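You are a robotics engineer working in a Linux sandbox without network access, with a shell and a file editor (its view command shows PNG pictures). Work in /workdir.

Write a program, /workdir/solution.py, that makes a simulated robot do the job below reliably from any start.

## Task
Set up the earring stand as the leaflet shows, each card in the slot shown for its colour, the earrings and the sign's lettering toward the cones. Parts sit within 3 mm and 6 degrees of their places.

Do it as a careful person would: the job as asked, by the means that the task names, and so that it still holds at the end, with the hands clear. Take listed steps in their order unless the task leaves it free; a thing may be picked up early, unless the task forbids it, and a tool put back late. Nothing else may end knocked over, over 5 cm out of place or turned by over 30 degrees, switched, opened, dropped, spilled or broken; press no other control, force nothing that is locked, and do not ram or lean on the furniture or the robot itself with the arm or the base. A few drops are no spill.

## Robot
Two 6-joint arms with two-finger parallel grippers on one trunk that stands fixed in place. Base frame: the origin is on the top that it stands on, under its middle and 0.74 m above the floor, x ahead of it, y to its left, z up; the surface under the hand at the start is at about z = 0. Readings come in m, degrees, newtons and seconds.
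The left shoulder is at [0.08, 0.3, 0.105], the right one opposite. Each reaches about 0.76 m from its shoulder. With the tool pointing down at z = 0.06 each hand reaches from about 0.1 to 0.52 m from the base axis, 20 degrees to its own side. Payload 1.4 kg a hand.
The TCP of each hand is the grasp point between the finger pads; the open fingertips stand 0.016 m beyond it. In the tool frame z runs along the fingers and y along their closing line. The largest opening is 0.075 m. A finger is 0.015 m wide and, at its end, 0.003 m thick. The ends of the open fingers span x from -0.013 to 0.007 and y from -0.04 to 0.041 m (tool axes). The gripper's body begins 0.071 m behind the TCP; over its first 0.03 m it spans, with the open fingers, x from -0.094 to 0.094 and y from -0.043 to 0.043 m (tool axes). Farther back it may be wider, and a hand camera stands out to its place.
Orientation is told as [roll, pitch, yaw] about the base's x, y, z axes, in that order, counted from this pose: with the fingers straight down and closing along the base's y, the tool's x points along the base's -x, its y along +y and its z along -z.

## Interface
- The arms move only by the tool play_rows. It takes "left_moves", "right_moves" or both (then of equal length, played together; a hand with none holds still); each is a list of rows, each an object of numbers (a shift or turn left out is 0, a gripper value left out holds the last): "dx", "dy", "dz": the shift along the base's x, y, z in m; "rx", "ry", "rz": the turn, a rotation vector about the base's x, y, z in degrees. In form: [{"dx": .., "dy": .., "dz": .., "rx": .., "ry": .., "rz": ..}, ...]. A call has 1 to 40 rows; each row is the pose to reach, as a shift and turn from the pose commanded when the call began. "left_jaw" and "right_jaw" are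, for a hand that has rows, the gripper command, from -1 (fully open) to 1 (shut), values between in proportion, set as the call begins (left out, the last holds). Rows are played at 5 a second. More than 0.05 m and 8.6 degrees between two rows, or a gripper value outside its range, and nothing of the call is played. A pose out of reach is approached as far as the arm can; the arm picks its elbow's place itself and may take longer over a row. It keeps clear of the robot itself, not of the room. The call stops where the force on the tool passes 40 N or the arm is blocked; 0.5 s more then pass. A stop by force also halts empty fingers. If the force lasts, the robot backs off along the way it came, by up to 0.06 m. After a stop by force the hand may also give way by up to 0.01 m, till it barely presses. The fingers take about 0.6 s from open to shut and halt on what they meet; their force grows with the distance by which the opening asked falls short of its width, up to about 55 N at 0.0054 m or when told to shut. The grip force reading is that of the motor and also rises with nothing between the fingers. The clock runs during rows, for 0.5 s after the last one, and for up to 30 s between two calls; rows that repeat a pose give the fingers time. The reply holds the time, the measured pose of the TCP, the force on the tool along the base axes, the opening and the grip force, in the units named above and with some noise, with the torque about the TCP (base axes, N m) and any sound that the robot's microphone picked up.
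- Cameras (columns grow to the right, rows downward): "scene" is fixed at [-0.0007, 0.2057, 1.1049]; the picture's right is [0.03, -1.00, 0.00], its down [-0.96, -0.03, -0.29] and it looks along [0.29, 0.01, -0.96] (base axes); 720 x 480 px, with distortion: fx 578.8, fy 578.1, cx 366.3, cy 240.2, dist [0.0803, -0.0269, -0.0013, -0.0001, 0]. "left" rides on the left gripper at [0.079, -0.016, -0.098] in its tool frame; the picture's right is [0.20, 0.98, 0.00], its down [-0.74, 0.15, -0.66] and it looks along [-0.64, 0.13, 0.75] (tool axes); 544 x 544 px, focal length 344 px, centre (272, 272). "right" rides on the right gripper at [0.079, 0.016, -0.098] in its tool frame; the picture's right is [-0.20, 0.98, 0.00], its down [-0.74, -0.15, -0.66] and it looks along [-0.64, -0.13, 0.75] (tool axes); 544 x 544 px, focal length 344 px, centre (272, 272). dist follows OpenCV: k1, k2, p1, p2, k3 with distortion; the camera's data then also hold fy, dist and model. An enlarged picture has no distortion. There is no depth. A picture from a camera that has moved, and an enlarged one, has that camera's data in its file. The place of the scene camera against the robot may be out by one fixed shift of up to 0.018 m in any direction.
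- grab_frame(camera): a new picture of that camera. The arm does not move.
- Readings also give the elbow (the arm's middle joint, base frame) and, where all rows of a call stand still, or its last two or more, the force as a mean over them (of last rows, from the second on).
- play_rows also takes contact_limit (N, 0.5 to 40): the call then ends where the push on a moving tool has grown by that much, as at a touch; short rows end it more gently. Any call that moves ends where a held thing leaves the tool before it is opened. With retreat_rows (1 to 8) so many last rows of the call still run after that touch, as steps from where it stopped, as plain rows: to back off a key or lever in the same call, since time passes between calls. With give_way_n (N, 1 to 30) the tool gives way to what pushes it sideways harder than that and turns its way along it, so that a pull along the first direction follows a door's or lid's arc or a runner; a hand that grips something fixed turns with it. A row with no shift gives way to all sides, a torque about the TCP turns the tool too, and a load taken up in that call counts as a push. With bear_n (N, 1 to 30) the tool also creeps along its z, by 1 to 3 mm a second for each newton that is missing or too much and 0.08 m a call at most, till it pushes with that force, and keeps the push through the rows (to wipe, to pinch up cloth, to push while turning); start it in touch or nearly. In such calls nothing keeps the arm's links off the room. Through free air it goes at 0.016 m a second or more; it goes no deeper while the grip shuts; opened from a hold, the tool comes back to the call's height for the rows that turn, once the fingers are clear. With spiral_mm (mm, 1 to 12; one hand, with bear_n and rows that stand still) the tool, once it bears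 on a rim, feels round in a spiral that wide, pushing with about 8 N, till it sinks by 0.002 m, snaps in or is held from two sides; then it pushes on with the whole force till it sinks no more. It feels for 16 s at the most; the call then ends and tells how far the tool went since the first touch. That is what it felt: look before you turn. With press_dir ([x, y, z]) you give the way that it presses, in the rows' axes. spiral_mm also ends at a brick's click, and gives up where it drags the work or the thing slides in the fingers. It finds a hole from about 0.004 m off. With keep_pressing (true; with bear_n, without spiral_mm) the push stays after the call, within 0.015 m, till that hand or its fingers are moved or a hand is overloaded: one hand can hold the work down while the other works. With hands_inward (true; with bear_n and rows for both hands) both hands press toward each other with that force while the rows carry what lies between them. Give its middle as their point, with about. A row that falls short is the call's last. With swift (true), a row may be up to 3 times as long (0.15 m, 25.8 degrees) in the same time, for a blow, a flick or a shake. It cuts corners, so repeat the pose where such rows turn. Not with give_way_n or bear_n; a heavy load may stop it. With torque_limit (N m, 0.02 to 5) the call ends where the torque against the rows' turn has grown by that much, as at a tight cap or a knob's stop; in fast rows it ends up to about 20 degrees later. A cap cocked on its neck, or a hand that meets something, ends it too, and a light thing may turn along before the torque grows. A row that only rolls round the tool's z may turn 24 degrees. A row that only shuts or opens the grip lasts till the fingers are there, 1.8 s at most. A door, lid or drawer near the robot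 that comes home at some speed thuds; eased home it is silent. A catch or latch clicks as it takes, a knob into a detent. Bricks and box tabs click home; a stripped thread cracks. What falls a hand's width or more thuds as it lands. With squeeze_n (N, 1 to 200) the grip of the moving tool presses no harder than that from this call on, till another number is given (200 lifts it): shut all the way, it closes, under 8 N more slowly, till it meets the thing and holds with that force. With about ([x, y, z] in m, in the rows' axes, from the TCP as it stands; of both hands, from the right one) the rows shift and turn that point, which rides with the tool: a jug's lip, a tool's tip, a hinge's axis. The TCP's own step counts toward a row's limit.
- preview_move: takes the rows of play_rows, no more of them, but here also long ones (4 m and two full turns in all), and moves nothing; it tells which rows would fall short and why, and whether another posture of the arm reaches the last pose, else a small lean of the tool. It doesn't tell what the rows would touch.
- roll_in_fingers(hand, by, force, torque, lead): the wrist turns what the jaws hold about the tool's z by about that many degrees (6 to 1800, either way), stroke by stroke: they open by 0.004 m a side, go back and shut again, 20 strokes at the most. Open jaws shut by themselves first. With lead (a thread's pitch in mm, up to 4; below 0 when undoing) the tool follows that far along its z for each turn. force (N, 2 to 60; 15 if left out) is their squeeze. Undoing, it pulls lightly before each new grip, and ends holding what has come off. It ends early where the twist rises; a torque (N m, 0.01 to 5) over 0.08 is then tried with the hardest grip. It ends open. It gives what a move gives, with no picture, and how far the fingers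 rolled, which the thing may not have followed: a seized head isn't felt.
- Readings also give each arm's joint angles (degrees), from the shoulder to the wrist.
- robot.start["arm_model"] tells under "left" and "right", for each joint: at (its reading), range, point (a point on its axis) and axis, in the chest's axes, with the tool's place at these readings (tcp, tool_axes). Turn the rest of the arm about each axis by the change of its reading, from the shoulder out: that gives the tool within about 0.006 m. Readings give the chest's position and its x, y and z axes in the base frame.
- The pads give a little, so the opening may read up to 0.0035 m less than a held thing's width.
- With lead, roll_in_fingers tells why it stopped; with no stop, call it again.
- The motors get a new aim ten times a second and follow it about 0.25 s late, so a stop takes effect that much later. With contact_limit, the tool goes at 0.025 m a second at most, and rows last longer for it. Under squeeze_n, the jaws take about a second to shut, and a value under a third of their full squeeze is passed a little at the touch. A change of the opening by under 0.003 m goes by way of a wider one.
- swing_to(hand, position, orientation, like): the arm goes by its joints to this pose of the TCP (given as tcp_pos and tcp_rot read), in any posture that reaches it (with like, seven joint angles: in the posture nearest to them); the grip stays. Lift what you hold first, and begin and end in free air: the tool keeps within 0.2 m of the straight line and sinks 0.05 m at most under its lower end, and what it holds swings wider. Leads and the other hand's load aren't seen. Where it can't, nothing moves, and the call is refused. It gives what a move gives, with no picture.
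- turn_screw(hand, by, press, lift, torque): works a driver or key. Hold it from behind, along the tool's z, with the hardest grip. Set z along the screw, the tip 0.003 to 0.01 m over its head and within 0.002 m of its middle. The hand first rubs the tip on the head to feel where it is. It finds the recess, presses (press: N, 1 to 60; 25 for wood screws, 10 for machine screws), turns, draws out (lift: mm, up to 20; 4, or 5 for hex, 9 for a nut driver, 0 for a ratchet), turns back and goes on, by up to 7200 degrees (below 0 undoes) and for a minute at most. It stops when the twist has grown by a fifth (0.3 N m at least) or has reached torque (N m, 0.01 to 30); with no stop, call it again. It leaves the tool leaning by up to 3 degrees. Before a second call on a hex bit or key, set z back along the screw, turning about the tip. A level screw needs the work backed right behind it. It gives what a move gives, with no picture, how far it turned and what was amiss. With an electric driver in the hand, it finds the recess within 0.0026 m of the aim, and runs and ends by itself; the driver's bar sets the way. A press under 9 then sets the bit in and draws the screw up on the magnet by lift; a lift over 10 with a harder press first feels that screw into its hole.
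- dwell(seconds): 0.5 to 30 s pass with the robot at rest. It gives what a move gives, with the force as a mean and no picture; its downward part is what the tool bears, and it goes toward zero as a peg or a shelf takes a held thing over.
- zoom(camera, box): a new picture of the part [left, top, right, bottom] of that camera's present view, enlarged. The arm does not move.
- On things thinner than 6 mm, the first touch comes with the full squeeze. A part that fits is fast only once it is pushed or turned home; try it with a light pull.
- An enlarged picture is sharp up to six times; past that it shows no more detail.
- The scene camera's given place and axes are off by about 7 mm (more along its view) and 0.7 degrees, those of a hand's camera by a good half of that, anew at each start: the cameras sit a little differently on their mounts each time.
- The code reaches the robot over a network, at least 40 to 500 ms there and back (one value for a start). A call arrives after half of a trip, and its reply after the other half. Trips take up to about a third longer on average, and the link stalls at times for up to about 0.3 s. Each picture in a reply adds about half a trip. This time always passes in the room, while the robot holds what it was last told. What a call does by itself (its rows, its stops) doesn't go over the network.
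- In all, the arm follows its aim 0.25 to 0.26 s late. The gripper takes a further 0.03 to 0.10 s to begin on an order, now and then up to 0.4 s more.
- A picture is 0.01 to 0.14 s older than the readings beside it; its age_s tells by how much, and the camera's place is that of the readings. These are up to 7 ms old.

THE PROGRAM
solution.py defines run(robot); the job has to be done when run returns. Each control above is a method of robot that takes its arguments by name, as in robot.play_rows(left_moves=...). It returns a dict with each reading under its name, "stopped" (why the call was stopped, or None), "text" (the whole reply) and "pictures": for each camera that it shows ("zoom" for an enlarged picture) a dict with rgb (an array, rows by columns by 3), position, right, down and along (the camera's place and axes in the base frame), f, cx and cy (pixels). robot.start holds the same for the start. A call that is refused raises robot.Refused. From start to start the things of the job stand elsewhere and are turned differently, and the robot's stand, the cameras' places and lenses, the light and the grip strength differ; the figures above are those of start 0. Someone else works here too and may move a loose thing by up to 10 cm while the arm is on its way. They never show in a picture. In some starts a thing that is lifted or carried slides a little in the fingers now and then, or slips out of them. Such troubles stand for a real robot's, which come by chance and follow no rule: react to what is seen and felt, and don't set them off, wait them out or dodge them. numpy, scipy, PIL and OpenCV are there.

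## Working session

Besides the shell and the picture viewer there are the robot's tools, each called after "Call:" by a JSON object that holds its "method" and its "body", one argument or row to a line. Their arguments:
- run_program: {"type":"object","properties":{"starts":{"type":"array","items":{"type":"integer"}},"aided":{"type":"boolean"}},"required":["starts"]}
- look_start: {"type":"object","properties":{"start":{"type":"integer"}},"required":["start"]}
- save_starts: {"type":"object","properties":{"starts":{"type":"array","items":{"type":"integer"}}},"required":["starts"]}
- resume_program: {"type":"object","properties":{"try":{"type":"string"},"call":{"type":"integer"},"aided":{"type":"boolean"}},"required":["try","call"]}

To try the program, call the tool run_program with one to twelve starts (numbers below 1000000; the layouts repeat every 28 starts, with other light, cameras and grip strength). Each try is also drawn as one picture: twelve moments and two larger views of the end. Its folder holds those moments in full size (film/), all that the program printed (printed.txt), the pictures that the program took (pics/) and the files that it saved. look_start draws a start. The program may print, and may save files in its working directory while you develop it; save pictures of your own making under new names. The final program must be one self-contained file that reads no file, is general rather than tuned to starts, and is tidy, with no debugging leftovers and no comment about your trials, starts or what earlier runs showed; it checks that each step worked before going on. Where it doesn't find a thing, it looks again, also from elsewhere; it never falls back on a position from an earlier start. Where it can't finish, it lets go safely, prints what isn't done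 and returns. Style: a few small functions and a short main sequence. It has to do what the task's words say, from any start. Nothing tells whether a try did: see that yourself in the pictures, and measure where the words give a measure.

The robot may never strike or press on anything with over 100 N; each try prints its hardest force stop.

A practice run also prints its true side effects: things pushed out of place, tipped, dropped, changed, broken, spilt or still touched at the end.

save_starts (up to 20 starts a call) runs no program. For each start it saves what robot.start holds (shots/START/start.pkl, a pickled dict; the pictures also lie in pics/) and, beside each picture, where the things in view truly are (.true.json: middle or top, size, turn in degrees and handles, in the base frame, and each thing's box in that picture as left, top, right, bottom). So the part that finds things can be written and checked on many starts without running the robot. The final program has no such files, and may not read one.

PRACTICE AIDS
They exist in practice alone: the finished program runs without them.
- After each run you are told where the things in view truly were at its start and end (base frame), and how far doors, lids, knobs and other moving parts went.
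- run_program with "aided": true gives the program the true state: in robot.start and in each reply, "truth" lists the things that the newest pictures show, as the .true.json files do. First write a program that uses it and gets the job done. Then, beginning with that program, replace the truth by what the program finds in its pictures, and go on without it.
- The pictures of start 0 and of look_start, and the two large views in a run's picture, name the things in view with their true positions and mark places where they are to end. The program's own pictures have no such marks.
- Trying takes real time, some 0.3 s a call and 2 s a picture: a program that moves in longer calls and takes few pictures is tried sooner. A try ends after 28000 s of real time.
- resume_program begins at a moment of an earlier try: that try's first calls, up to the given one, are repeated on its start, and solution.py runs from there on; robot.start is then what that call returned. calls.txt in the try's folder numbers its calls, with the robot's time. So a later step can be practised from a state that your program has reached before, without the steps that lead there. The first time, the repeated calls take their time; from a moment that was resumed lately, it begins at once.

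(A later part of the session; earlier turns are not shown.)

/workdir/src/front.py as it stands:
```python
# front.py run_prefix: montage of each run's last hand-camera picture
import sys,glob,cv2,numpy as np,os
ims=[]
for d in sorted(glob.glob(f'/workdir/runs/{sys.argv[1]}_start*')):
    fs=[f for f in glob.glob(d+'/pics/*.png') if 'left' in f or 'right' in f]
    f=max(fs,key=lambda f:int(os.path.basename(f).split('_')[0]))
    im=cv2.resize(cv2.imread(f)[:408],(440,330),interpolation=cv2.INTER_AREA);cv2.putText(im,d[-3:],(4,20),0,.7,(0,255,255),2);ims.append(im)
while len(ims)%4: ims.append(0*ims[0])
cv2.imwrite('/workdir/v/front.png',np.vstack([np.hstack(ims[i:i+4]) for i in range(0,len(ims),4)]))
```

Call:
{"method": "run_program", "body": {
  "starts": [280,281,282,283,284,285,286,287,288,289,290,291]
}}

```text
start 280: the program ran to its end; ended at 1716 s after 852 calls; force stops 0; side effects: none; picture: runs/032_start280/film.png
truly, at the start (base frame, m): slate plinth middle [0.305, 0.239, 0.018], turned -94.0 degrees; stepped side middle [0.454, 0.626, 0.112], turned 0.0 degrees; slotted rail middle [0.116, 0.53, 0.013], turned -80.0 degrees; ring cone middle [0.363, -0.127, 0.036], turned -8.0 degrees; stepped side middle [0.455, 0.482, 0.112], turned 0.0 degrees; slotted rail middle [0.308, 0.551, 0.022], turned 110.0 degrees; ring cone middle [0.409, -0.238, 0.027], turned -119.0 degrees; red display card middle [0.408, -0.088, 0.044], turned -90.0 degrees; white display card middle [0.328, -0.144, 0.044], turned -90.0 degrees; green display card middle [0.408, 0.024, 0.044], turned -90.0 degrees; pink display card middle [0.328, -0.032, 0.044], turned -90.0 degrees; yellow display card middle [0.328, -0.088, 0.044], turned -90.0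 degrees; blue display card middle [0.408, -0.144, 0.044], turned -90.0 degrees; orange display card middle [0.328, 0.024, 0.044], turned -90.0 degrees; black display card middle [0.408, -0.032, 0.044], turned -90.0 degrees; earring sign middle [0.385, 0.551, 0.033], turned -90.0 degrees
truly, at the end (base frame, m): slate plinth middle [0.305, 0.239, 0.018], turned -94.0 degrees; stepped side middle [0.319, 0.118, 0.107], turned -94.0 degrees; slotted rail middle [0.338, 0.237, 0.11], turned 86.0 degrees; ring cone middle [0.244, 0.3, 0.049], turned 10.0 degrees; stepped side middle [0.338, 0.358, 0.107], turned -94.0 degrees; slotted rail middle [0.29, 0.241, 0.06], turned 86.0 degrees; ring cone middle [0.235, 0.189, 0.049], turned -121.0 degrees; red display card middle [0.292, 0.324, 0.093], turned -94.0 degrees; white display card middle [0.287, 0.268, 0.093], turned -94.0 degrees; green display card middle [0.283, 0.212, 0.093], turned -94.0 degrees; pink display card middle [0.278, 0.157, 0.093], turned -94.0 degrees; yellow display card middle [0.339, 0.322, 0.143], turned -94.0 degrees; blue display card middle [0.335, 0.265, 0.143], turned -94.0 degrees; orange display card middle [0.331, 0.21, 0.143], turned -94.0 degrees; black display card middle [0.327, 0.154, 0.143], turned -94.0 degrees; earring sign middle [0.376, 0.234, 0.203], turned -94.0 degrees
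Trying again: the left arm was stopped: stopped in row 12 (left hand): the held thing left the tool; the commanded pose is now the measured one
Trying again: the pink card didn't go in
Trying again: the pink card didn't go in
Trying again: the blue card isn't where it was
Trying again: the goal is out of reach
The stand is set up.

start 281: the program ran to its end; ended at 910 s after 531 calls; force stops 0; side effects: none; picture: runs/032_start281/film.png
truly, at the start (base frame, m): slate plinth middle [0.287, 0.054, 0.018], turned -90.0 degrees; stepped side middle [0.447, 0.43, 0.112], turned 0.0 degrees; slotted rail middle [0.575, 0.404, 0.013], turned 71.0 degrees; ring cone middle [0.285, -0.298, 0.036], turned -60.0 degrees; stepped side middle [0.447, 0.286, 0.112], turned 0.0 degrees; slotted rail middle [0.137, 0.143, 0.013], turned -93.0 degrees; ring cone middle [0.458, -0.034, 0.027], turned -171.0 degrees; red display card middle [0.408, -0.288, 0.044], turned -90.0 degrees; white display card middle [0.328, -0.344, 0.044], turned -90.0 degrees; green display card middle [0.408, -0.176, 0.044], turned -90.0 degrees; pink display card middle [0.328, -0.232, 0.044], turned -90.0 degrees; yellow display card middle [0.328, -0.288, 0.044], turned -90.0 degrees; blue display card middle [0.408, -0.344, 0.044], turned -90.0 degrees; orange display card middle [0.328, -0.176, 0.044], turned -90.0 degrees; black display card middle [0.408, -0.232, 0.044], turned -90.0 degrees; earring sign middle [0.377, 0.355, 0.033], turned -90.0 degrees
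truly, at the end (base frame, m): slate plinth middle [0.287, 0.054, 0.018], turned -90.0 degrees; stepped side middle [0.311, 0.174, 0.107], turned -91.0 degrees; slotted rail middle [0.319, 0.054, 0.11], turned -90.0 degrees; ring cone middle [0.221, -0.001, 0.049], turned -4.0 degrees; stepped side middle [0.309, -0.066, 0.107], turned -91.0 degrees; slotted rail middle [0.271, 0.054, 0.06], turned -90.0 degrees; ring cone middle [0.222, 0.11, 0.049], turned 79.0 degrees; red display card middle [0.267, 0.138, 0.093], turned -90.0 degrees; white display card middle [0.267, 0.083, 0.093], turned -91.0 degrees; green display card middle [0.266, 0.027, 0.093], turned -90.0 degrees; pink display card middle [0.266, -0.029, 0.093], turned -90.0 degrees; yellow display card middle [0.315, 0.138, 0.143], turned -90.0 degrees; blue display card middle [0.315, 0.082, 0.143], turned -90.0 degrees; orange display card middle [0.314, 0.026, 0.143], turned -90.0 degrees; black display card middle [0.314, -0.031, 0.143], turned -90.0 degrees; earring sign middle [0.358, 0.053, 0.203], turned -91.0 degrees
The stand is set up.

start 282: the program ran to its end; ended at 1692 s after 810 calls; force stops 0; side effects: none; picture: runs/032_start282/film.png
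truly, at the start (base frame, m): slate plinth middle [0.282, 0.216, 0.018], turned 18.0 degrees; stepped side middle [0.452, 0.616, 0.112], turned -4.0 degrees; slotted rail middle [0.284, 0.581, 0.022], turned 84.0 degrees; ring cone middle [0.144, -0.158, 0.01], turned 54.0 degrees; stepped side middle [0.442, 0.472, 0.112], turned -4.0 degrees; slotted rail middle [0.242, 0.556, 0.022], turned -94.0 degrees; ring cone middle [0.134, -0.015, 0.027], turned 54.0 degrees; red display card middle [0.408, -0.088, 0.044], turned -90.0 degrees; white display card middle [0.328, -0.144, 0.044], turned -90.0 degrees; green display card middle [0.408, 0.024, 0.044], turned -90.0 degrees; pink display card middle [0.328, -0.032, 0.044], turned -90.0 degrees; yellow display card middle [0.328, -0.088, 0.044], turned -90.0 degrees; blue display card middle [0.408, -0.144, 0.044], turned -90.0 degrees; orange display card middle [0.328, 0.024, 0.044], turned -90.0 degrees; black display card middle [0.408, -0.032, 0.044], turned -90.0 degrees; earring sign middle [0.377, 0.546, 0.033], turned -94.0 degrees
truly, at the end (base frame, m): slate plinth middle [0.282, 0.216, 0.018], turned 18.0 degrees; stepped side middle [0.389, 0.275, 0.107], turned 18.0 degrees; slotted rail middle [0.272, 0.247, 0.11], turned 18.0 degrees; ring cone middle [0.355, 0.17, 0.049], turned 106.0 degrees; stepped side middle [0.161, 0.202, 0.107], turned 18.0 degrees; slotted rail middle [0.286, 0.201, 0.06], turned -162.0 degrees; ring cone middle [0.249, 0.137, 0.049], turned -106.0 degrees; red display card middle [0.207, 0.172, 0.093], turned 18.0 degrees; white display card middle [0.261, 0.189, 0.093], turned 18.0 degrees; green display card middle [0.314, 0.205, 0.093], turned 18.0 degrees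; pink display card middle [0.368, 0.223, 0.093], turned 18.0 degrees; yellow display card middle [0.193, 0.217, 0.143], turned 18.0 degrees; blue display card middle [0.248, 0.234, 0.143], turned 18.0 degrees; orange display card middle [0.3, 0.251, 0.143], turned 18.0 degrees; black display card middle [0.354, 0.268, 0.143], turned 18.0 degrees; earring sign middle [0.26, 0.284, 0.203], turned 18.0 degrees
Trying again: the rail isn't where it was
Trying again: no free way was found
The stand is set up.

start 283: the program ran to its end; ended at 1115 s after 612 calls; force stops 0; side effects: none; picture: runs/032_start283/film.png
truly, at the start (base frame, m): slate plinth middle [0.338, 0.247, 0.018], turned 12.0 degrees; stepped side middle [0.45, 0.62, 0.112], turned 0.0 degrees; slotted rail middle [0.327, 0.574, 0.022], turned -93.0 degrees; ring cone middle [0.277, -0.271, 0.011], turned -79.0 degrees; stepped side middle [0.45, 0.476, 0.112], turned 0.0 degrees; slotted rail middle [0.159, 0.469, 0.019], turned -3.0 degrees; ring cone middle [0.393, -0.218, 0.027], turned -144.0 degrees; red display card middle [0.408, -0.088, 0.044], turned -90.0 degrees; green display card middle [0.408, 0.024, 0.044], turned -90.0 degrees; pink display card middle [0.328, -0.032, 0.044], turned -90.0 degrees; yellow display card middle [0.328, -0.088, 0.044], turned -90.0 degrees; blue display card middle [0.408, -0.144, 0.044], turned -90.0 degrees; orange display card middle [0.328, 0.024, 0.044], turned -90.0 degrees; black display card middle [0.408, -0.032, 0.044], turned -90.0 degrees; earring sign middle [0.38, 0.545, 0.033], turned -90.0 degrees; earring stand leaflet middle [0.615, 0.236, 0.133], turned -92.0 degrees
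truly, at the end (base frame, m): slate plinth middle [0.338, 0.247, 0.018], turned 12.0 degrees; stepped side middle [0.451, 0.294, 0.107], turned 12.0 degrees; slotted rail middle [0.332, 0.278, 0.11], turned -168.0 degrees; ring cone middle [0.407, 0.194, 0.049], turned 146.0 degrees; stepped side middle [0.216, 0.244, 0.107], turned 12.0 degrees; slotted rail middle [0.341, 0.231, 0.06], turned 12.0 degrees; ring cone middle [0.297, 0.171, 0.049], turned -118.0 degrees; red display card middle [0.26, 0.209, 0.093], turned 12.0 degrees; white display card middle [0.315, 0.22, 0.093], turned 12.0 degrees; green display card middle [0.369, 0.233, 0.093], turned 12.0 degrees; pink display card middle [0.424, 0.244, 0.093], turned 12.0 degrees; yellow display card middle [0.251, 0.256, 0.143], turned 12.0 degrees; blue display card middle [0.306, 0.268, 0.143], turned 12.0 degrees; orange display card middle [0.361, 0.28, 0.143], turned 12.0 degrees; black display card middle [0.416, 0.291, 0.143], turned 12.0 degrees; earring sign middle [0.323, 0.315, 0.203], turned 12.0 degrees
The stand is set up.

start 284: the program ran to its end; ended at 1166 s after 628 calls; force stops 0; side effects: none; picture: runs/032_start284/film.png
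truly, at the start (base frame, m): slate plinth middle [0.332, 0.171, 0.018], turned -166.0 degrees; stepped side middle [0.4, 0.571, 0.112], turned 7.0 degrees; slotted rail middle [0.495, 0.529, 0.013], turned -82.0 degrees; ring cone middle [0.223, -0.166, 0.036], turned 19.0 degrees; stepped side middle [0.419, 0.428, 0.112], turned 7.0 degrees; slotted rail middle [0.198, 0.532, 0.022], turned -117.0 degrees; ring cone middle [0.276, 0.003, 0.027], turned 11.0 degrees; red display card middle [0.408, -0.188, 0.044], turned -90.0 degrees; white display card middle [0.328, -0.244, 0.044], turned -90.0 degrees; green display card middle [0.408, -0.076, 0.044], turned -90.0 degrees; pink display card middle [0.328, -0.132, 0.044], turned -90.0 degrees; yellow display card middle [0.328, -0.188, 0.044], turned -90.0 degrees; blue display card middle [0.408, -0.244, 0.044], turned -90.0 degrees; orange display card middle [0.328, -0.076, 0.044], turned -90.0 degrees; black display card middle [0.408, -0.132, 0.044], turned -90.0 degrees; earring sign middle [0.34, 0.488, 0.033], turned -83.0 degrees
truly, at the end (base frame, m): slate plinth middle [0.332, 0.171, 0.018], turned -166.0 degrees; stepped side middle [0.222, 0.119, 0.107], turned -166.0 degrees; slotted rail middle [0.329, 0.186, 0.06], turned -166.0 degrees; ring cone middle [0.262, 0.222, 0.049], turned -97.0 degrees; stepped side middle [0.454, 0.179, 0.107], turned -166.0 degrees; slotted rail middle [0.34, 0.139, 0.11], turned -166.0 degrees; ring cone middle [0.371, 0.249, 0.049], turned -103.0 degrees; red display card middle [0.409, 0.211, 0.093], turned -166.0 degrees; white display card middle [0.355, 0.197, 0.093], turned -166.0 degrees; green display card middle [0.3, 0.183, 0.093], turned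 -166.0 degrees; pink display card middle [0.247, 0.17, 0.093], turned -166.0 degrees; yellow display card middle [0.421, 0.165, 0.143], turned -166.0 degrees; blue display card middle [0.367, 0.151, 0.143], turned -166.0 degrees; orange display card middle [0.312, 0.137, 0.143], turned -166.0 degrees; black display card middle [0.257, 0.123, 0.143], turned -166.0 degrees; earring sign middle [0.35, 0.102, 0.203], turned -166.0 degrees
Trying again: the goal is out of reach
Trying again: the yellow card isn't where it was
The stand is set up.

start 285: the program ran to its end; ended at 1450 s after 725 calls; force stops 0; side effects: none; picture: runs/032_start285/film.png
truly, at the start (base frame, m): slate plinth middle [0.266, 0.14, 0.018], turned 6.0 degrees; stepped side middle [0.445, 0.527, 0.112], turned -4.0 degrees; slotted rail middle [0.412, 0.573, 0.022], turned -91.0 degrees; ring cone middle [0.467, 0.121, 0.027], turned -112.0 degrees; stepped side middle [0.436, 0.383, 0.112], turned -4.0 degrees; slotted rail middle [0.182, 0.512, 0.013], turned -95.0 degrees; ring cone middle [0.458, -0.335, 0.027], turned 166.0 degrees; red display card middle [0.408, -0.188, 0.044], turned -90.0 degrees; white display card middle [0.328, -0.244, 0.044], turned -90.0 degrees; green display card middle [0.408, -0.076, 0.044], turned -90.0 degrees; pink display card middle [0.328, -0.132, 0.044], turned -90.0 degrees; blue display card middle [0.408, -0.244, 0.044], turned -90.0 degrees; orange display card middle [0.328, -0.076, 0.044], turned -90.0 degrees; black display card middle [0.408, -0.132, 0.044], turned -90.0 degrees; earring sign middle [0.37, 0.456, 0.033], turned -94.0 degrees; card board middle [0.339, -0.16, 0.012], turned -90.0 degrees
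truly, at the end (base frame, m): slate plinth middle [0.266, 0.14, 0.018], turned 6.0 degrees; stepped side middle [0.383, 0.176, 0.107], turned 6.0 degrees; slotted rail middle [0.263, 0.173, 0.11], turned -174.0 degrees; ring cone middle [0.217, 0.069, 0.049], turned 23.0 degrees; stepped side middle [0.144, 0.15, 0.107], turned 6.0 degrees; slotted rail middle [0.267, 0.125, 0.06], turned -174.0 degrees; ring cone middle [0.328, 0.081, 0.049], turned -177.0 degrees; red display card middle [0.184, 0.112, 0.093], turned 6.0 degrees; white display card middle [0.239, 0.117, 0.093], turned 6.0 degrees; green display card middle [0.296, 0.123, 0.093], turned 6.0 degrees; pink display card middle [0.351, 0.129, 0.093], turned 6.0 degrees; yellow display card middle [0.18, 0.159, 0.143], turned 6.0 degrees; blue display card middle [0.236, 0.165, 0.143], turned 6.0 degrees; orange display card middle [0.291, 0.171, 0.143], turned 6.0 degrees; black display card middle [0.347, 0.177, 0.143], turned 6.0 degrees; earring sign middle [0.258, 0.211, 0.203], turned 6.0 degrees
The stand is set up.

start 286: the program ran to its end; ended at 1072 s after 602 calls; force stops 0; side effects: none; picture: runs/032_start286/film.png
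truly, at the start (base frame, m): slate plinth middle [0.239, 0.047, 0.018], turned -175.0 degrees; stepped side middle [0.447, 0.43, 0.112], turned 0.0 degrees; slotted rail middle [0.309, 0.355, 0.022], turned -90.0 degrees; ring cone middle [0.456, -0.339, 0.036], turned 25.0 degrees; stepped side middle [0.447, 0.286, 0.112], turned 0.0 degrees; slotted rail middle [0.241, 0.355, 0.022], turned -90.0 degrees; red display card middle [0.408, -0.288, 0.044], turned -90.0 degrees; white display card middle [0.328, -0.344, 0.044], turned -90.0 degrees; green display card middle [0.408, -0.176, 0.044], turned -90.0 degrees; pink display card middle [0.328, -0.232, 0.044], turned -90.0 degrees; yellow display card middle [0.328, -0.288, 0.044], turned -90.0 degrees; blue display card middle [0.408, -0.344, 0.044], turned -90.0 degrees; black display card middle [0.408, -0.232, 0.044], turned -90.0 degrees; earring sign middle [0.377, 0.355, 0.033], turned -90.0 degrees; card board middle [0.339, -0.26, 0.012], turned -90.0 degrees; rail board middle [0.339, 0.355, 0.014], turned -90.0 degrees
truly, at the end (base frame, m): slate plinth middle [0.239, 0.047, 0.018], turned -175.0 degrees; stepped side middle [0.122, 0.014, 0.107], turned -175.0 degrees; slotted rail middle [0.243, 0.015, 0.11], turned -175.0 degrees; ring cone middle [0.177, 0.108, 0.049], turned 140.0 degrees; stepped side middle [0.361, 0.035, 0.107], turned -175.0 degrees; slotted rail middle [0.237, 0.063, 0.06], turned -175.0 degrees; ring cone middle [0.288, 0.118, 0.049], turned 175.0 degrees; red display card middle [0.321, 0.075, 0.093], turned -175.0 degrees; white display card middle [0.265, 0.07, 0.093], turned -175.0 degrees; green display card middle [0.208, 0.064, 0.093], turned -175.0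 degrees; pink display card middle [0.153, 0.059, 0.093], turned -175.0 degrees; yellow display card middle [0.325, 0.027, 0.143], turned -175.0 degrees; blue display card middle [0.27, 0.022, 0.143], turned -175.0 degrees; orange display card middle [0.214, 0.017, 0.143], turned -175.0 degrees; black display card middle [0.159, 0.012, 0.143], turned -175.0 degrees; earring sign middle [0.246, -0.024, 0.203], turned -175.0 degrees
The stand is set up.

start 287: the program ran to its end; ended at 974 s after 552 calls; force stops 0; side effects: none; picture: runs/032_start287/film.png
truly, at the start (base frame, m): slate plinth middle [0.234, 0.039, 0.018], turned -150.0 degrees; stepped side middle [0.447, 0.43, 0.112], turned 0.0 degrees; slotted rail middle [0.309, 0.355, 0.022], turned -90.0 degrees; ring cone middle [0.37, -0.371, 0.036], turned 52.0 degrees; stepped side middle [0.447, 0.286, 0.112], turned 0.0 degrees; slotted rail middle [0.192, 0.387, 0.02], turned -108.0 degrees; ring cone middle [0.471, 0.042, 0.027], turned 145.0 degrees; red display card middle [0.408, -0.288, 0.044], turned -90.0 degrees; white display card middle [0.328, -0.344, 0.044], turned -90.0 degrees; green display card middle [0.408, -0.176, 0.044], turned -90.0 degrees; pink display card middle [0.328, -0.232, 0.044], turned -90.0 degrees; yellow display card middle [0.328, -0.288, 0.044], turned -90.0 degrees; blue display card middle [0.408, -0.344, 0.044], turned -90.0 degrees; orange display card middle [0.328, -0.176, 0.044], turned -90.0 degrees; black display card middle [0.408, -0.232, 0.044], turned -90.0 degrees; earring sign middle [0.377, 0.355, 0.033], turned -90.0 degrees
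truly, at the end (base frame, m): slate plinth middle [0.234, 0.039, 0.018], turned -150.0 degrees; stepped side middle [0.141, -0.04, 0.107], turned -150.0 degrees; slotted rail middle [0.226, 0.052, 0.06], turned 30.0 degrees; ring cone middle [0.153, 0.069, 0.049], turned 122.0 degrees; stepped side middle [0.35, 0.079, 0.107], turned -150.0 degrees; slotted rail middle [0.25, 0.011, 0.11], turned 30.0 degrees; ring cone middle [0.25, 0.124, 0.049], turned 134.0 degrees; red display card middle [0.297, 0.098, 0.093], turned -150.0 degrees; white display card middle [0.248, 0.07, 0.093], turned -150.0 degrees; green display card middle [0.199, 0.042, 0.093], turned -150.0 degrees; pink display card middle [0.15, 0.014, 0.093], turned -150.0 degrees; yellow display card middle [0.321, 0.056, 0.143], turned -150.0 degrees; blue display card middle [0.272, 0.029, 0.143], turned -150.0 degrees; orange display card middle [0.224, 0.001, 0.143], turned -150.0 degrees; black display card middle [0.175, -0.027, 0.143], turned -150.0 degrees; earring sign middle [0.269, -0.022, 0.203], turned -150.0 degrees
The stand is set up.

start 288: the program ran to its end; ended at 1357 s after 704 calls; force stops 0; side effects: none; picture: runs/032_start288/film.png
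truly, at the start (base frame, m): slate plinth middle [0.34, 0.235, 0.018], turned 180.0 degrees; stepped side middle [0.446, 0.656, 0.112], turned 2.0 degrees; slotted rail middle [0.122, 0.527, 0.013], turned 95.0 degrees; ring cone middle [0.167, -0.056, 0.027], turned 1.0 degrees; stepped side middle [0.45, 0.512, 0.112], turned 2.0 degrees; slotted rail middle [0.281, 0.554, 0.022], turned -60.0 degrees; ring cone middle [0.368, -0.13, 0.036], turned 56.0 degrees; red display card middle [0.408, -0.088, 0.044], turned -90.0 degrees; white display card middle [0.328, -0.144, 0.044], turned -90.0 degrees; green display card middle [0.408, 0.024, 0.044], turned -90.0 degrees; pink display card middle [0.328, -0.032, 0.044], turned -90.0 degrees; yellow display card middle [0.328, -0.088, 0.044], turned -90.0 degrees; blue display card middle [0.408, -0.144, 0.044], turned -90.0 degrees; orange display card middle [0.328, 0.024, 0.044], turned -90.0 degrees; black display card middle [0.408, -0.032, 0.044], turned -90.0 degrees; earring sign middle [0.378, 0.579, 0.033], turned -88.0 degrees
truly, at the end (base frame, m): slate plinth middle [0.34, 0.235, 0.018], turned 180.0 degrees; stepped side middle [0.46, 0.212, 0.107], turned 180.0 degrees; slotted rail middle [0.34, 0.251, 0.06], turned 0.0 degrees; ring cone middle [0.284, 0.301, 0.049], turned 67.0 degrees; stepped side middle [0.22, 0.213, 0.107], turned 180.0 degrees; slotted rail middle [0.34, 0.203, 0.11], turned 180.0 degrees; ring cone middle [0.396, 0.302, 0.049], turned -19.0 degrees; red display card middle [0.424, 0.256, 0.093], turned 180.0 degrees; white display card middle [0.369, 0.256, 0.093], turned 180.0 degrees; green display card middle [0.313, 0.257, 0.093], turned 180.0 degrees; pink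 display card middle [0.256, 0.257, 0.093], turned 180.0 degrees; yellow display card middle [0.425, 0.208, 0.143], turned 180.0 degrees; blue display card middle [0.369, 0.208, 0.143], turned 180.0 degrees; orange display card middle [0.313, 0.208, 0.143], turned 180.0 degrees; black display card middle [0.256, 0.208, 0.143], turned 180.0 degrees; earring sign middle [0.339, 0.165, 0.203], turned 180.0 degrees
The stand is set up.

start 289: the program ran to its end; ended at 1253 s after 672 calls; force stops 0; side effects: none; picture: runs/032_start289/film.png
truly, at the start (base frame, m): slate plinth middle [0.294, 0.043, 0.018], turned -92.0 degrees; stepped side middle [0.447, 0.43, 0.112], turned 0.0 degrees; slotted rail middle [0.309, 0.355, 0.022], turned -90.0 degrees; ring cone middle [0.155, -0.084, 0.027], turned 11.0 degrees; stepped side middle [0.447, 0.286, 0.112], turned 0.0 degrees; slotted rail middle [0.192, 0.347, 0.019], turned 79.0 degrees; ring cone middle [0.461, -0.146, 0.036], turned 123.0 degrees; red display card middle [0.408, -0.288, 0.044], turned -90.0 degrees; white display card middle [0.328, -0.344, 0.044], turned -90.0 degrees; green display card middle [0.408, -0.176, 0.044], turned -90.0 degrees; pink display card middle [0.328, -0.232, 0.044], turned -90.0 degrees; yellow display card middle [0.328, -0.288, 0.044], turned -90.0 degrees; blue display card middle [0.408, -0.344, 0.044], turned -90.0 degrees; orange display card middle [0.328, -0.176, 0.044], turned -90.0 degrees; black display card middle [0.408, -0.232, 0.044], turned -90.0 degrees; earring sign middle [0.377, 0.355, 0.033], turned -90.0 degrees
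truly, at the end (base frame, m): slate plinth middle [0.294, 0.043, 0.018], turned -92.0 degrees; stepped side middle [0.322, 0.162, 0.107], turned -92.0 degrees; slotted rail middle [0.278, 0.044, 0.06], turned -92.0 degrees; ring cone middle [0.225, -0.01, 0.049], turned -45.0 degrees; stepped side middle [0.312, -0.078, 0.107], turned -92.0 degrees; slotted rail middle [0.326, 0.042, 0.11], turned -92.0 degrees; ring cone middle [0.23, 0.102, 0.049], turned 5.0 degrees; red display card middle [0.277, 0.129, 0.093], turned -92.0 degrees; white display card middle [0.275, 0.072, 0.093], turned -92.0 degrees; green display card middle [0.273, 0.017, 0.093], turned -92.0 degrees; pink display card middle [0.271, -0.039, 0.093], turned -92.0 degrees; yellow display card middle [0.325, 0.126, 0.143], turned -92.0 degrees; blue display card middle [0.323, 0.07, 0.143], turned -92.0 degrees; orange display card middle [0.32, 0.014, 0.143], turned -92.0 degrees; black display card middle [0.319, -0.042, 0.143], turned -92.0 degrees; earring sign middle [0.364, 0.04, 0.203], turned -92.0 degrees
Trying again: the rail isn't where it was
Trying again: the rail isn't where it was
Trying again: the sign didn't go in
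The stand is set up.

start 290: the program ran to its end; ended at 1114 s after 598 calls; force stops 0; side effects: none; picture: runs/032_start290/film.png
truly, at the start (base frame, m): slate plinth middle [0.344, 0.003, 0.018], turned -5.0 degrees; stepped side middle [0.444, 0.437, 0.112], turned -1.0 degrees; slotted rail middle [0.557, 0.41, 0.013], turned 97.0 degrees; ring cone middle [0.257, -0.288, 0.036], turned -132.0 degrees; stepped side middle [0.441, 0.293, 0.112], turned -1.0 degrees; slotted rail middle [0.256, 0.292, 0.022], turned 65.0 degrees; ring cone middle [0.524, -0.265, 0.027], turned -86.0 degrees; red display card middle [0.408, -0.288, 0.044], turned -90.0 degrees; white display card middle [0.328, -0.344, 0.044], turned -90.0 degrees; green display card middle [0.408, -0.176, 0.044], turned -90.0 degrees; pink display card middle [0.328, -0.232, 0.044], turned -90.0 degrees; yellow display card middle [0.328, -0.288, 0.044], turned -90.0 degrees; blue display card middle [0.408, -0.344, 0.044], turned -90.0 degrees; orange display card middle [0.328, -0.176, 0.044], turned -90.0 degrees; black display card middle [0.408, -0.232, 0.044], turned -90.0 degrees; earring sign middle [0.372, 0.363, 0.033], turned -91.0 degrees
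truly, at the end (base frame, m): slate plinth middle [0.344, 0.003, 0.018], turned -5.0 degrees; stepped side middle [0.465, 0.015, 0.107], turned -5.0 degrees; slotted rail middle [0.347, 0.035, 0.11], turned -5.0 degrees; ring cone middle [0.283, -0.058, 0.049], turned -160.0 degrees; stepped side middle [0.226, 0.036, 0.107], turned -5.0 degrees; slotted rail middle [0.343, -0.013, 0.06], turned -5.0 degrees; ring cone middle [0.394, -0.068, 0.049], turned -44.0 degrees; red display card middle [0.259, -0.01, 0.093], turned -5.0 degrees; white display card middle [0.314, -0.015, 0.093], turned -5.0 degrees; green display card middle [0.371, -0.02, 0.093], turned -5.0 degrees; pink display card middle [0.426, -0.024, 0.093], turned -4.0 degrees; yellow display card middle [0.263, 0.037, 0.143], turned -5.0 degrees; blue display card middle [0.319, 0.032, 0.143], turned -5.0 degrees; orange display card middle [0.374, 0.027, 0.143], turned -5.0 degrees; black display card middle [0.431, 0.023, 0.143], turned -5.0 degrees; earring sign middle [0.35, 0.073, 0.203], turned -5.0 degrees
Trying again: the goal is out of reach
Trying again: the black card isn't where it was
The stand is set up.

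start 291: the program ran to its end; ended at 1544 s after 686 calls; force stops 0; side effects: none; picture: runs/032_start291/film.png
truly, at the start (base frame, m): slate plinth middle [0.29, 0.198, 0.018], turned -162.0 degrees; stepped side middle [0.412, 0.57, 0.112], turned -3.0 degrees; slotted rail middle [0.294, 0.615, 0.022], turned -95.0 degrees; stepped side middle [0.404, 0.427, 0.112], turned -3.0 degrees; slotted rail middle [0.046, 0.517, 0.013], turned -104.0 degrees; ring cone middle [0.173, 0.0, 0.036], turned 70.0 degrees; red display card middle [0.358, -0.138, 0.044], turned -90.0 degrees; white display card middle [0.278, -0.194, 0.044], turned -90.0 degrees; green display card middle [0.358, -0.026, 0.044], turned -90.0 degrees; pink display card middle [0.278, -0.082, 0.044], turned -90.0 degrees; yellow display card middle [0.278, -0.138, 0.044], turned -90.0 degrees; blue display card middle [0.358, -0.194, 0.044], turned -90.0 degrees; orange display card middle [0.278, -0.026, 0.044], turned -90.0 degrees; black display card middle [0.358, -0.082, 0.044], turned -90.0 degrees; earring sign middle [0.338, 0.499, 0.033], turned -93.0 degrees; earring stand leaflet middle [0.564, 0.19, 0.133], turned -90.0 degrees
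truly, at the end (base frame, m): slate plinth middle [0.29, 0.198, 0.018], turned -162.0 degrees; stepped side middle [0.183, 0.139, 0.107], turned -162.0 degrees; slotted rail middle [0.299, 0.167, 0.11], turned -162.0 degrees; ring cone middle [0.216, 0.243, 0.049], turned 46.0 degrees; stepped side middle [0.411, 0.212, 0.107], turned -162.0 degrees; slotted rail middle [0.285, 0.212, 0.06], turned -162.0 degrees; ring cone middle [0.323, 0.278, 0.049], turned 108.0 degrees; red display card middle [0.364, 0.243, 0.093], turned -162.0 degrees; white display card middle [0.311, 0.225, 0.093], turned -162.0 degrees; green display card middle [0.258, 0.208, 0.093], turned -163.0 degrees; pink display card middle [0.204, 0.192, 0.093], turned -162.0 degrees; yellow display card middle [0.377, 0.197, 0.143], turned -162.0 degrees; blue display card middle [0.325, 0.18, 0.143], turned -162.0 degrees; orange display card middle [0.271, 0.163, 0.143], turned -162.0 degrees; black display card middle [0.218, 0.146, 0.143], turned -162.0 degrees; earring sign middle [0.311, 0.13, 0.203], turned -162.0 degrees
Trying again: the rail doesn't sit in its place
Trying again: the cone isn't where it was
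Trying again: the green card isn't where it was
Trying again: the green card isn't where it was
The stand is set up.
```

```bash
cd /workdir; export OMP_NUM_THREADS=1; cat src/meas.py; python src/meas.py <<'E'
280 305 239 -94 319 118 338 358 338 237 290 241 244 300 235 189 292 324 287 268 283 212 278 157 339 322 335 265 331 210 327 154 376 234
281 287 54 -90 311 174 309 -66 319 54 271 54 221 -1 222 110 267 138 267 83 266 27 266 -29 315 138 315 82 314 26 314 -31 358 53
282 282 216 18 389 275 161 202 272 247 286 201 355 170 249 137 207 172 261 189 314 205 368 223 193 217 248 234 300 251 354 268 260 284
283 338 247 12 451 294 216 244 332 278 341 231 407 194 297 171 260 209 315 220 369 233 424 244 251 256 306 268 361 280 416 291 323 315
284 332 171 -166 222 119 454 179 329 186 340 139 262 222 371 249 409 211 355 197 300 183 247 170 421 165 367 151 312 137 257 123 350 102
285 266 140 6 383 176 144 150 263 173 267 125 217 69 328 81 184 112 239 117 296 123 351 129 180 159 236 165 291 171 347 177 258 211
286 239 47 -175 122 14 361 35 243 15 237 63 177 108 288 118 321 75 265 70 208 64 153 59 325 27 270 22 214 17 159 12 246 -24
287 234 39 -150 141 -40 350 79 226 52 250 11 153 69 250 124 297 98 248 70 199 42 150 14 321 56 272 29 224 1 175 -27 269 -22
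288 340 235 180 460 212 220 213 340 251 340 203 284 301 396 302 424 256 369 256 313 257 256 257 425 208 369 208 313 208 256 208 339 165
289 294 43 -92 322 162 312 -78 278 44 326 42 225 -10 230 102 277 129 275 72 273 17 271 -39 325 126 323 70 320 14 319 -42 364 40
290 344 3 -5 465 15 226 36 347 35 343 -13 283 -58 394 -68 259 -10 314 -15 371 -20 426 -24 263 37 319 32 374 27 431 23 350 73
291 290 198 -162 183 139 411 212 299 167 285 212 216 243 323 278 364 243 311 225 258 208 204 192 377 197 325 180 271 163 218 146 311 130
E
python src/front.py 032
```

```text
# meas.py < lines: start plinth x y turn | sides(2) rails(2) cones(2) red white green pink yellow blue orange black sign, as x y in mm
import sys,numpy as np
for l in sys.stdin:
    v=list(map(float,l.split()));s,px,py,t=v[:4];P=np.array(v[4:]).reshape(-1,2)-[px,py]
    best=None
    for tt in np.arange(t-.5,t+.51,.05):
        c,n=np.cos(np.radians(tt)),np.sin(np.radians(tt));L=P@np.array([[c,-n],[n,c]])
        want=[(np.sign(L[i,0])*120,22.5) for i in (0,1)]+[(0,-15.5 if L[i,1]<10 else 32.5) for i in (2,3)]+[(np.sign(L[i,0])*56,-66) for i in (4,5)]
        want+=[(x,y-3.7) for y in (-15.5,32.5) for x in (-84,-28,28,84)]+[(0,70.5)]
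        e=L-want
        if best is None or (e**2).sum()<(best**2).sum(): best=e
    print(int(s),'worst %.1f mm'%np.linalg.norm(best,axis=1).max(),'cards fore/aft',best[6:14,1].round(1),'sides',best[:2,1].round(1),'rails',best[2:4,1].round(1),'cones',best[4:6,1].round(1),'sign',best[14,1].round(1))
280 worst 1.8 mm cards fore/aft [-0.2 -0.9 -0.7 -1.5 -1.2 -0.9 -0.7 -0.4] sides [0.6 1.4] rails [0.6 0.4] cones [ 0.5 -0. ] sign 0.7
281 worst 1.8 mm cards fore/aft [-1.5 -1.1 -1.6 -1.1 -1.5 -1.  -1.6 -1.1] sides [0.5 0.5] rails [-0.5 -0.5] cones [0.5 0.5] sign 0.5
282 worst 1.7 mm cards fore/aft [-0.1 -0.2 -1.  -0.1 -0.9 -1.4 -0.9 -1. ] sides [1.4 0.7] rails [ 0.1 -0. ] cones [0.1 0.7] sign 1.0
283 worst 2.5 mm cards fore/aft [-1.8 -2.5 -0.9 -1.5 -2.  -1.6 -1.3 -1.9] sides [ 0.1 -0.2] rails [-0.9 -0.8] cones [-0.1  0.1] sign -0.9
284 worst 1.6 mm cards fore/aft [-0.6 -0.3 -0.3 -0.8 -1.1 -0.8 -0.8 -0.7] sides [ 0.8 -0.2] rails [0.2 0.5] cones [-0.7 -0. ] sign 0.8
285 worst 1.5 mm cards fore/aft [-0.1 -0.9 -0.8 -0.6 -0.9 -0.8 -0.6 -0.5] sides [1.1 0.2] rails [0.6 0.5] cones [0.5 0.8] sign 0.9
286 worst 1.8 mm cards fore/aft [-1.  -1.3 -0.6 -0.8 -0.9 -1.  -1.3 -1.4] sides [-0.6  0.8] rails [-0.3 -0.6] cones [-0.5 -0.1] sign 0.8
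287 worst 1.5 mm cards fore/aft [-0.8 -0.8 -0.8 -0.8 -0.4 -1.3 -0.8 -0.8] sides [-0.1  0.3] rails [ 0.2 -0.3] cones [-0.2  0.1] sign -0.2
288 worst 2.9 mm cards fore/aft [-2.  -1.9 -2.7 -2.6 -2.  -1.9 -1.7 -1.6] sides [ 0.2 -0.2] rails [-0.5 -0.5] cones [ 0.1 -1.1] sign -0.5
289 worst 1.8 mm cards fore/aft [-1.3 -1.  -0.7 -0.4 -1.2 -0.9 -1.6 -0.3] sides [0.6 0.4] rails [-0.5 -0.5] cones [-0.8 -0.4] sign -0.4
290 worst 2.3 mm cards fore/aft [-1.  -1.3 -1.4 -0.7 -1.8 -2.  -2.3 -1.4] sides [-0.2  0.3] rails [-0.4 -0.5] cones [ 0.  -0.5] sign -0.2
291 worst 2.0 mm cards fore/aft [-1.2 -0.1 -0.1 -1.2 -1.4 -1.  -1.2 -1.2] sides [1.2 1. ] rails [-0.2  0.6] cones [ 0.6 -0.2] sign 0.7
```

View /workdir/v/front.png

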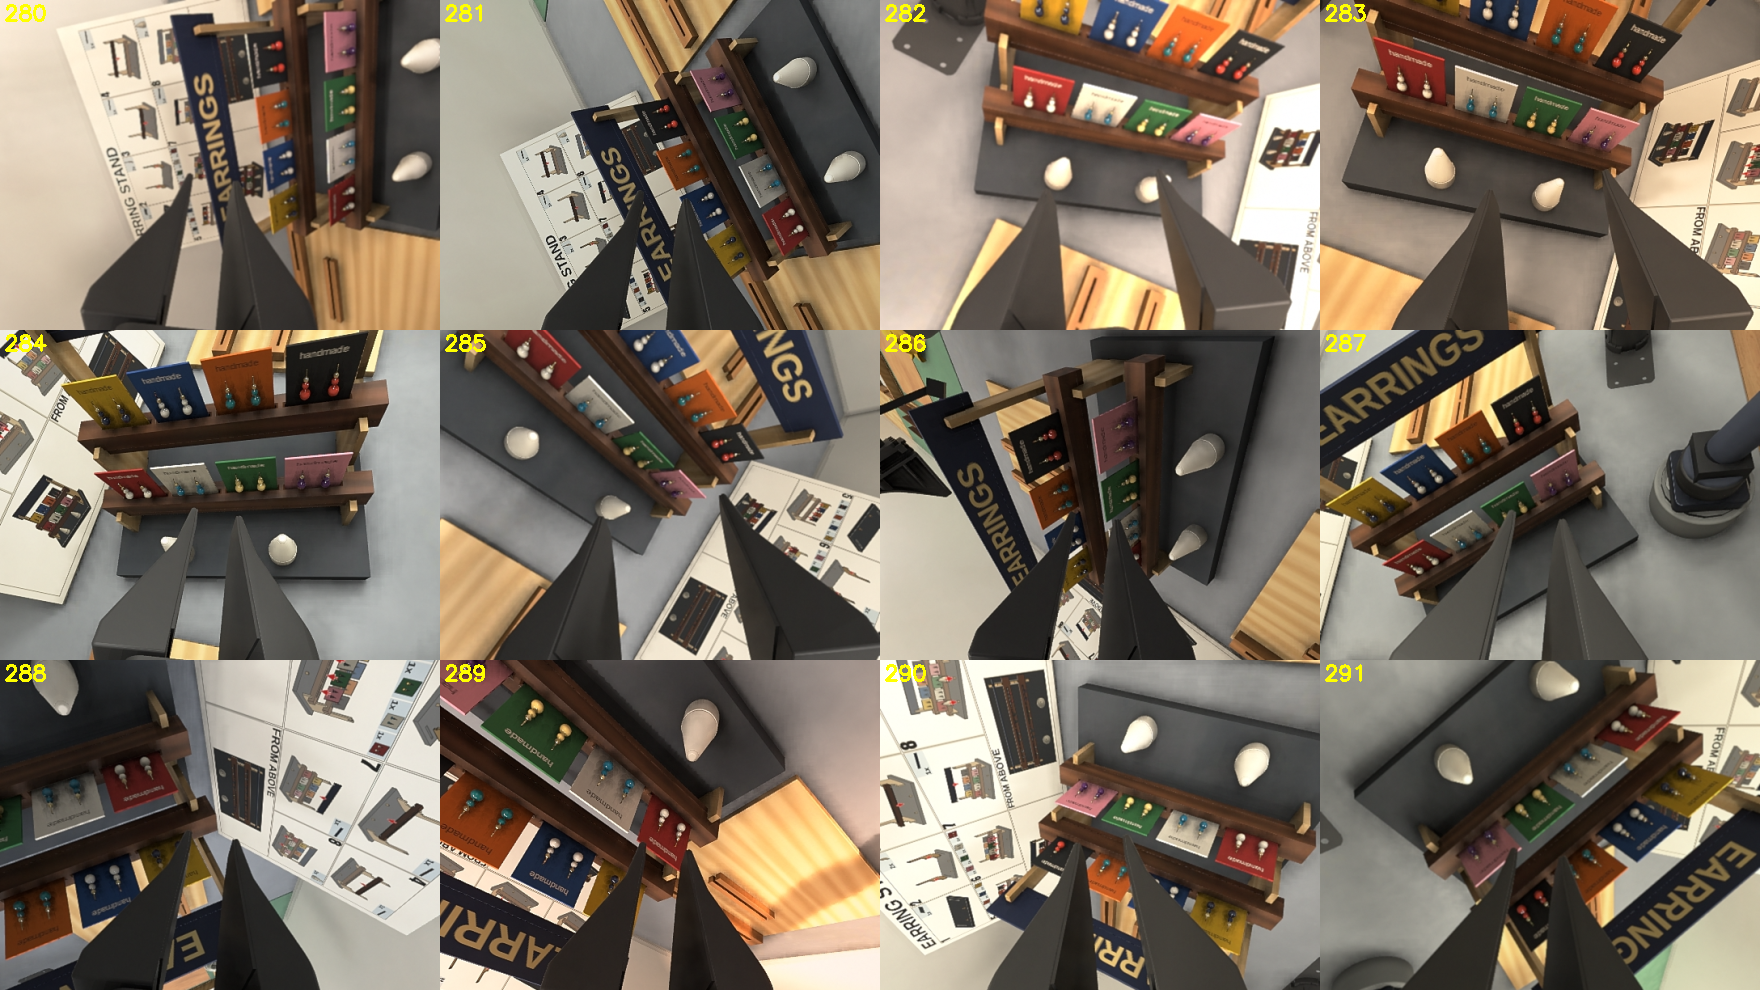

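```bash
cd /workdir; cp solution.py final_b.py; cp -r src src_c13; cat src/drops.py | head -40; for s in 280 281 282 283 284 285 286 287 288 289 290 291; do echo == $s; grep -c . runs/032_start$s/calls.txt; grep -n -i -E "left the tool|thud|blocked|slid" runs/032_start$s/calls.txt | head; done; head -5 runs/032_start280/calls.txt; ls runs/032_start280 runs/032_start280/film
```

```text
# ================= DROP TESTS
import random
DROP = dict(plan={}, rnd=None, name=None)
ODDS = dict(side=0.12, rail=0.08, card=0.3, sign=0.35, cone=0.15)
_follow = follow
def follow(b, arm, path, gaps):
    part = arm.load
    if part and part.parent is arm and len(path) > 12:
        if not DROP['rnd']: DROP['rnd'] = random.Random(int(b.plinth.pose()[0, 3] * 1e6))
        if part not in DROP['plan']:
            DROP['plan'][part] = 1
            if DROP['rnd'].random() < ODDS[part.name.split()[-1]]:
                n = DROP['rnd'].randint(3, len(path) - 1)
                _follow(b, arm, path[:n], gaps[:n])
                log('DROP', part.name, 'at', part.middle() * 1e3, n, len(path)); DROP['name'] = part.name
                set_jaws(b, arm, min(0.075, arm.opening + 0.02)); set_jaws(b, arm, 0)
                lose_load(arm); raise Trouble('test drop')
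    return _follow(b, arm, path, gaps)
def mount_all(b, step):
    for _ in range(len(step) + 22):
        opts = open_options(b, step)
        if not opts: return
        c = choose(b, opts); bad = False
        try: mount(b, *c)
        except FAULTS as t: print('Trying again:', repr(t)); bad = isinstance(t, NotFound)
        c[0].tries = getattr(c[0], 'tries', 0) + 1
        if not c[0].seat and (bad or c[0].tries > 8):
            print('SKIPPED', c[0].name); step[:] = [s for s in step if s[0] is not c[0]]
            for a in b.arms:
                if a.load: put_aside(b, a)
            if c[0].name in ('side', 'rail'): raise Trouble('structure')
def review(b, _r=review):
    parts = b.parts; b.parts = [p for p in parts if p.seat]; log('REVIEW'); _r(b); b.parts = parts; return True
== 280
852
== 281
531
== 282
810
== 283
612
== 284
628
== 285
725
== 286
602
== 287
552
== 288
704
== 289
672
== 290
598
== 291
686
1 3.5 s play_rows
2 6.1 s play_rows
3 8.6 s play_rows
4 11.1 s play_rows
5 15.0 s play_rows
runs/032_start280:
calls.txt
film
film.png
pics
printed.txt
solution.py

runs/032_start280/film:
00_0s.png
01_44s.png
02_101s.png
03_164s.png
04_265s.png
05_385s.png
06_600s.png
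07_828s.png
08_1020s.png
09_1198s.png
10_1480s.png
11_1716s.png
```

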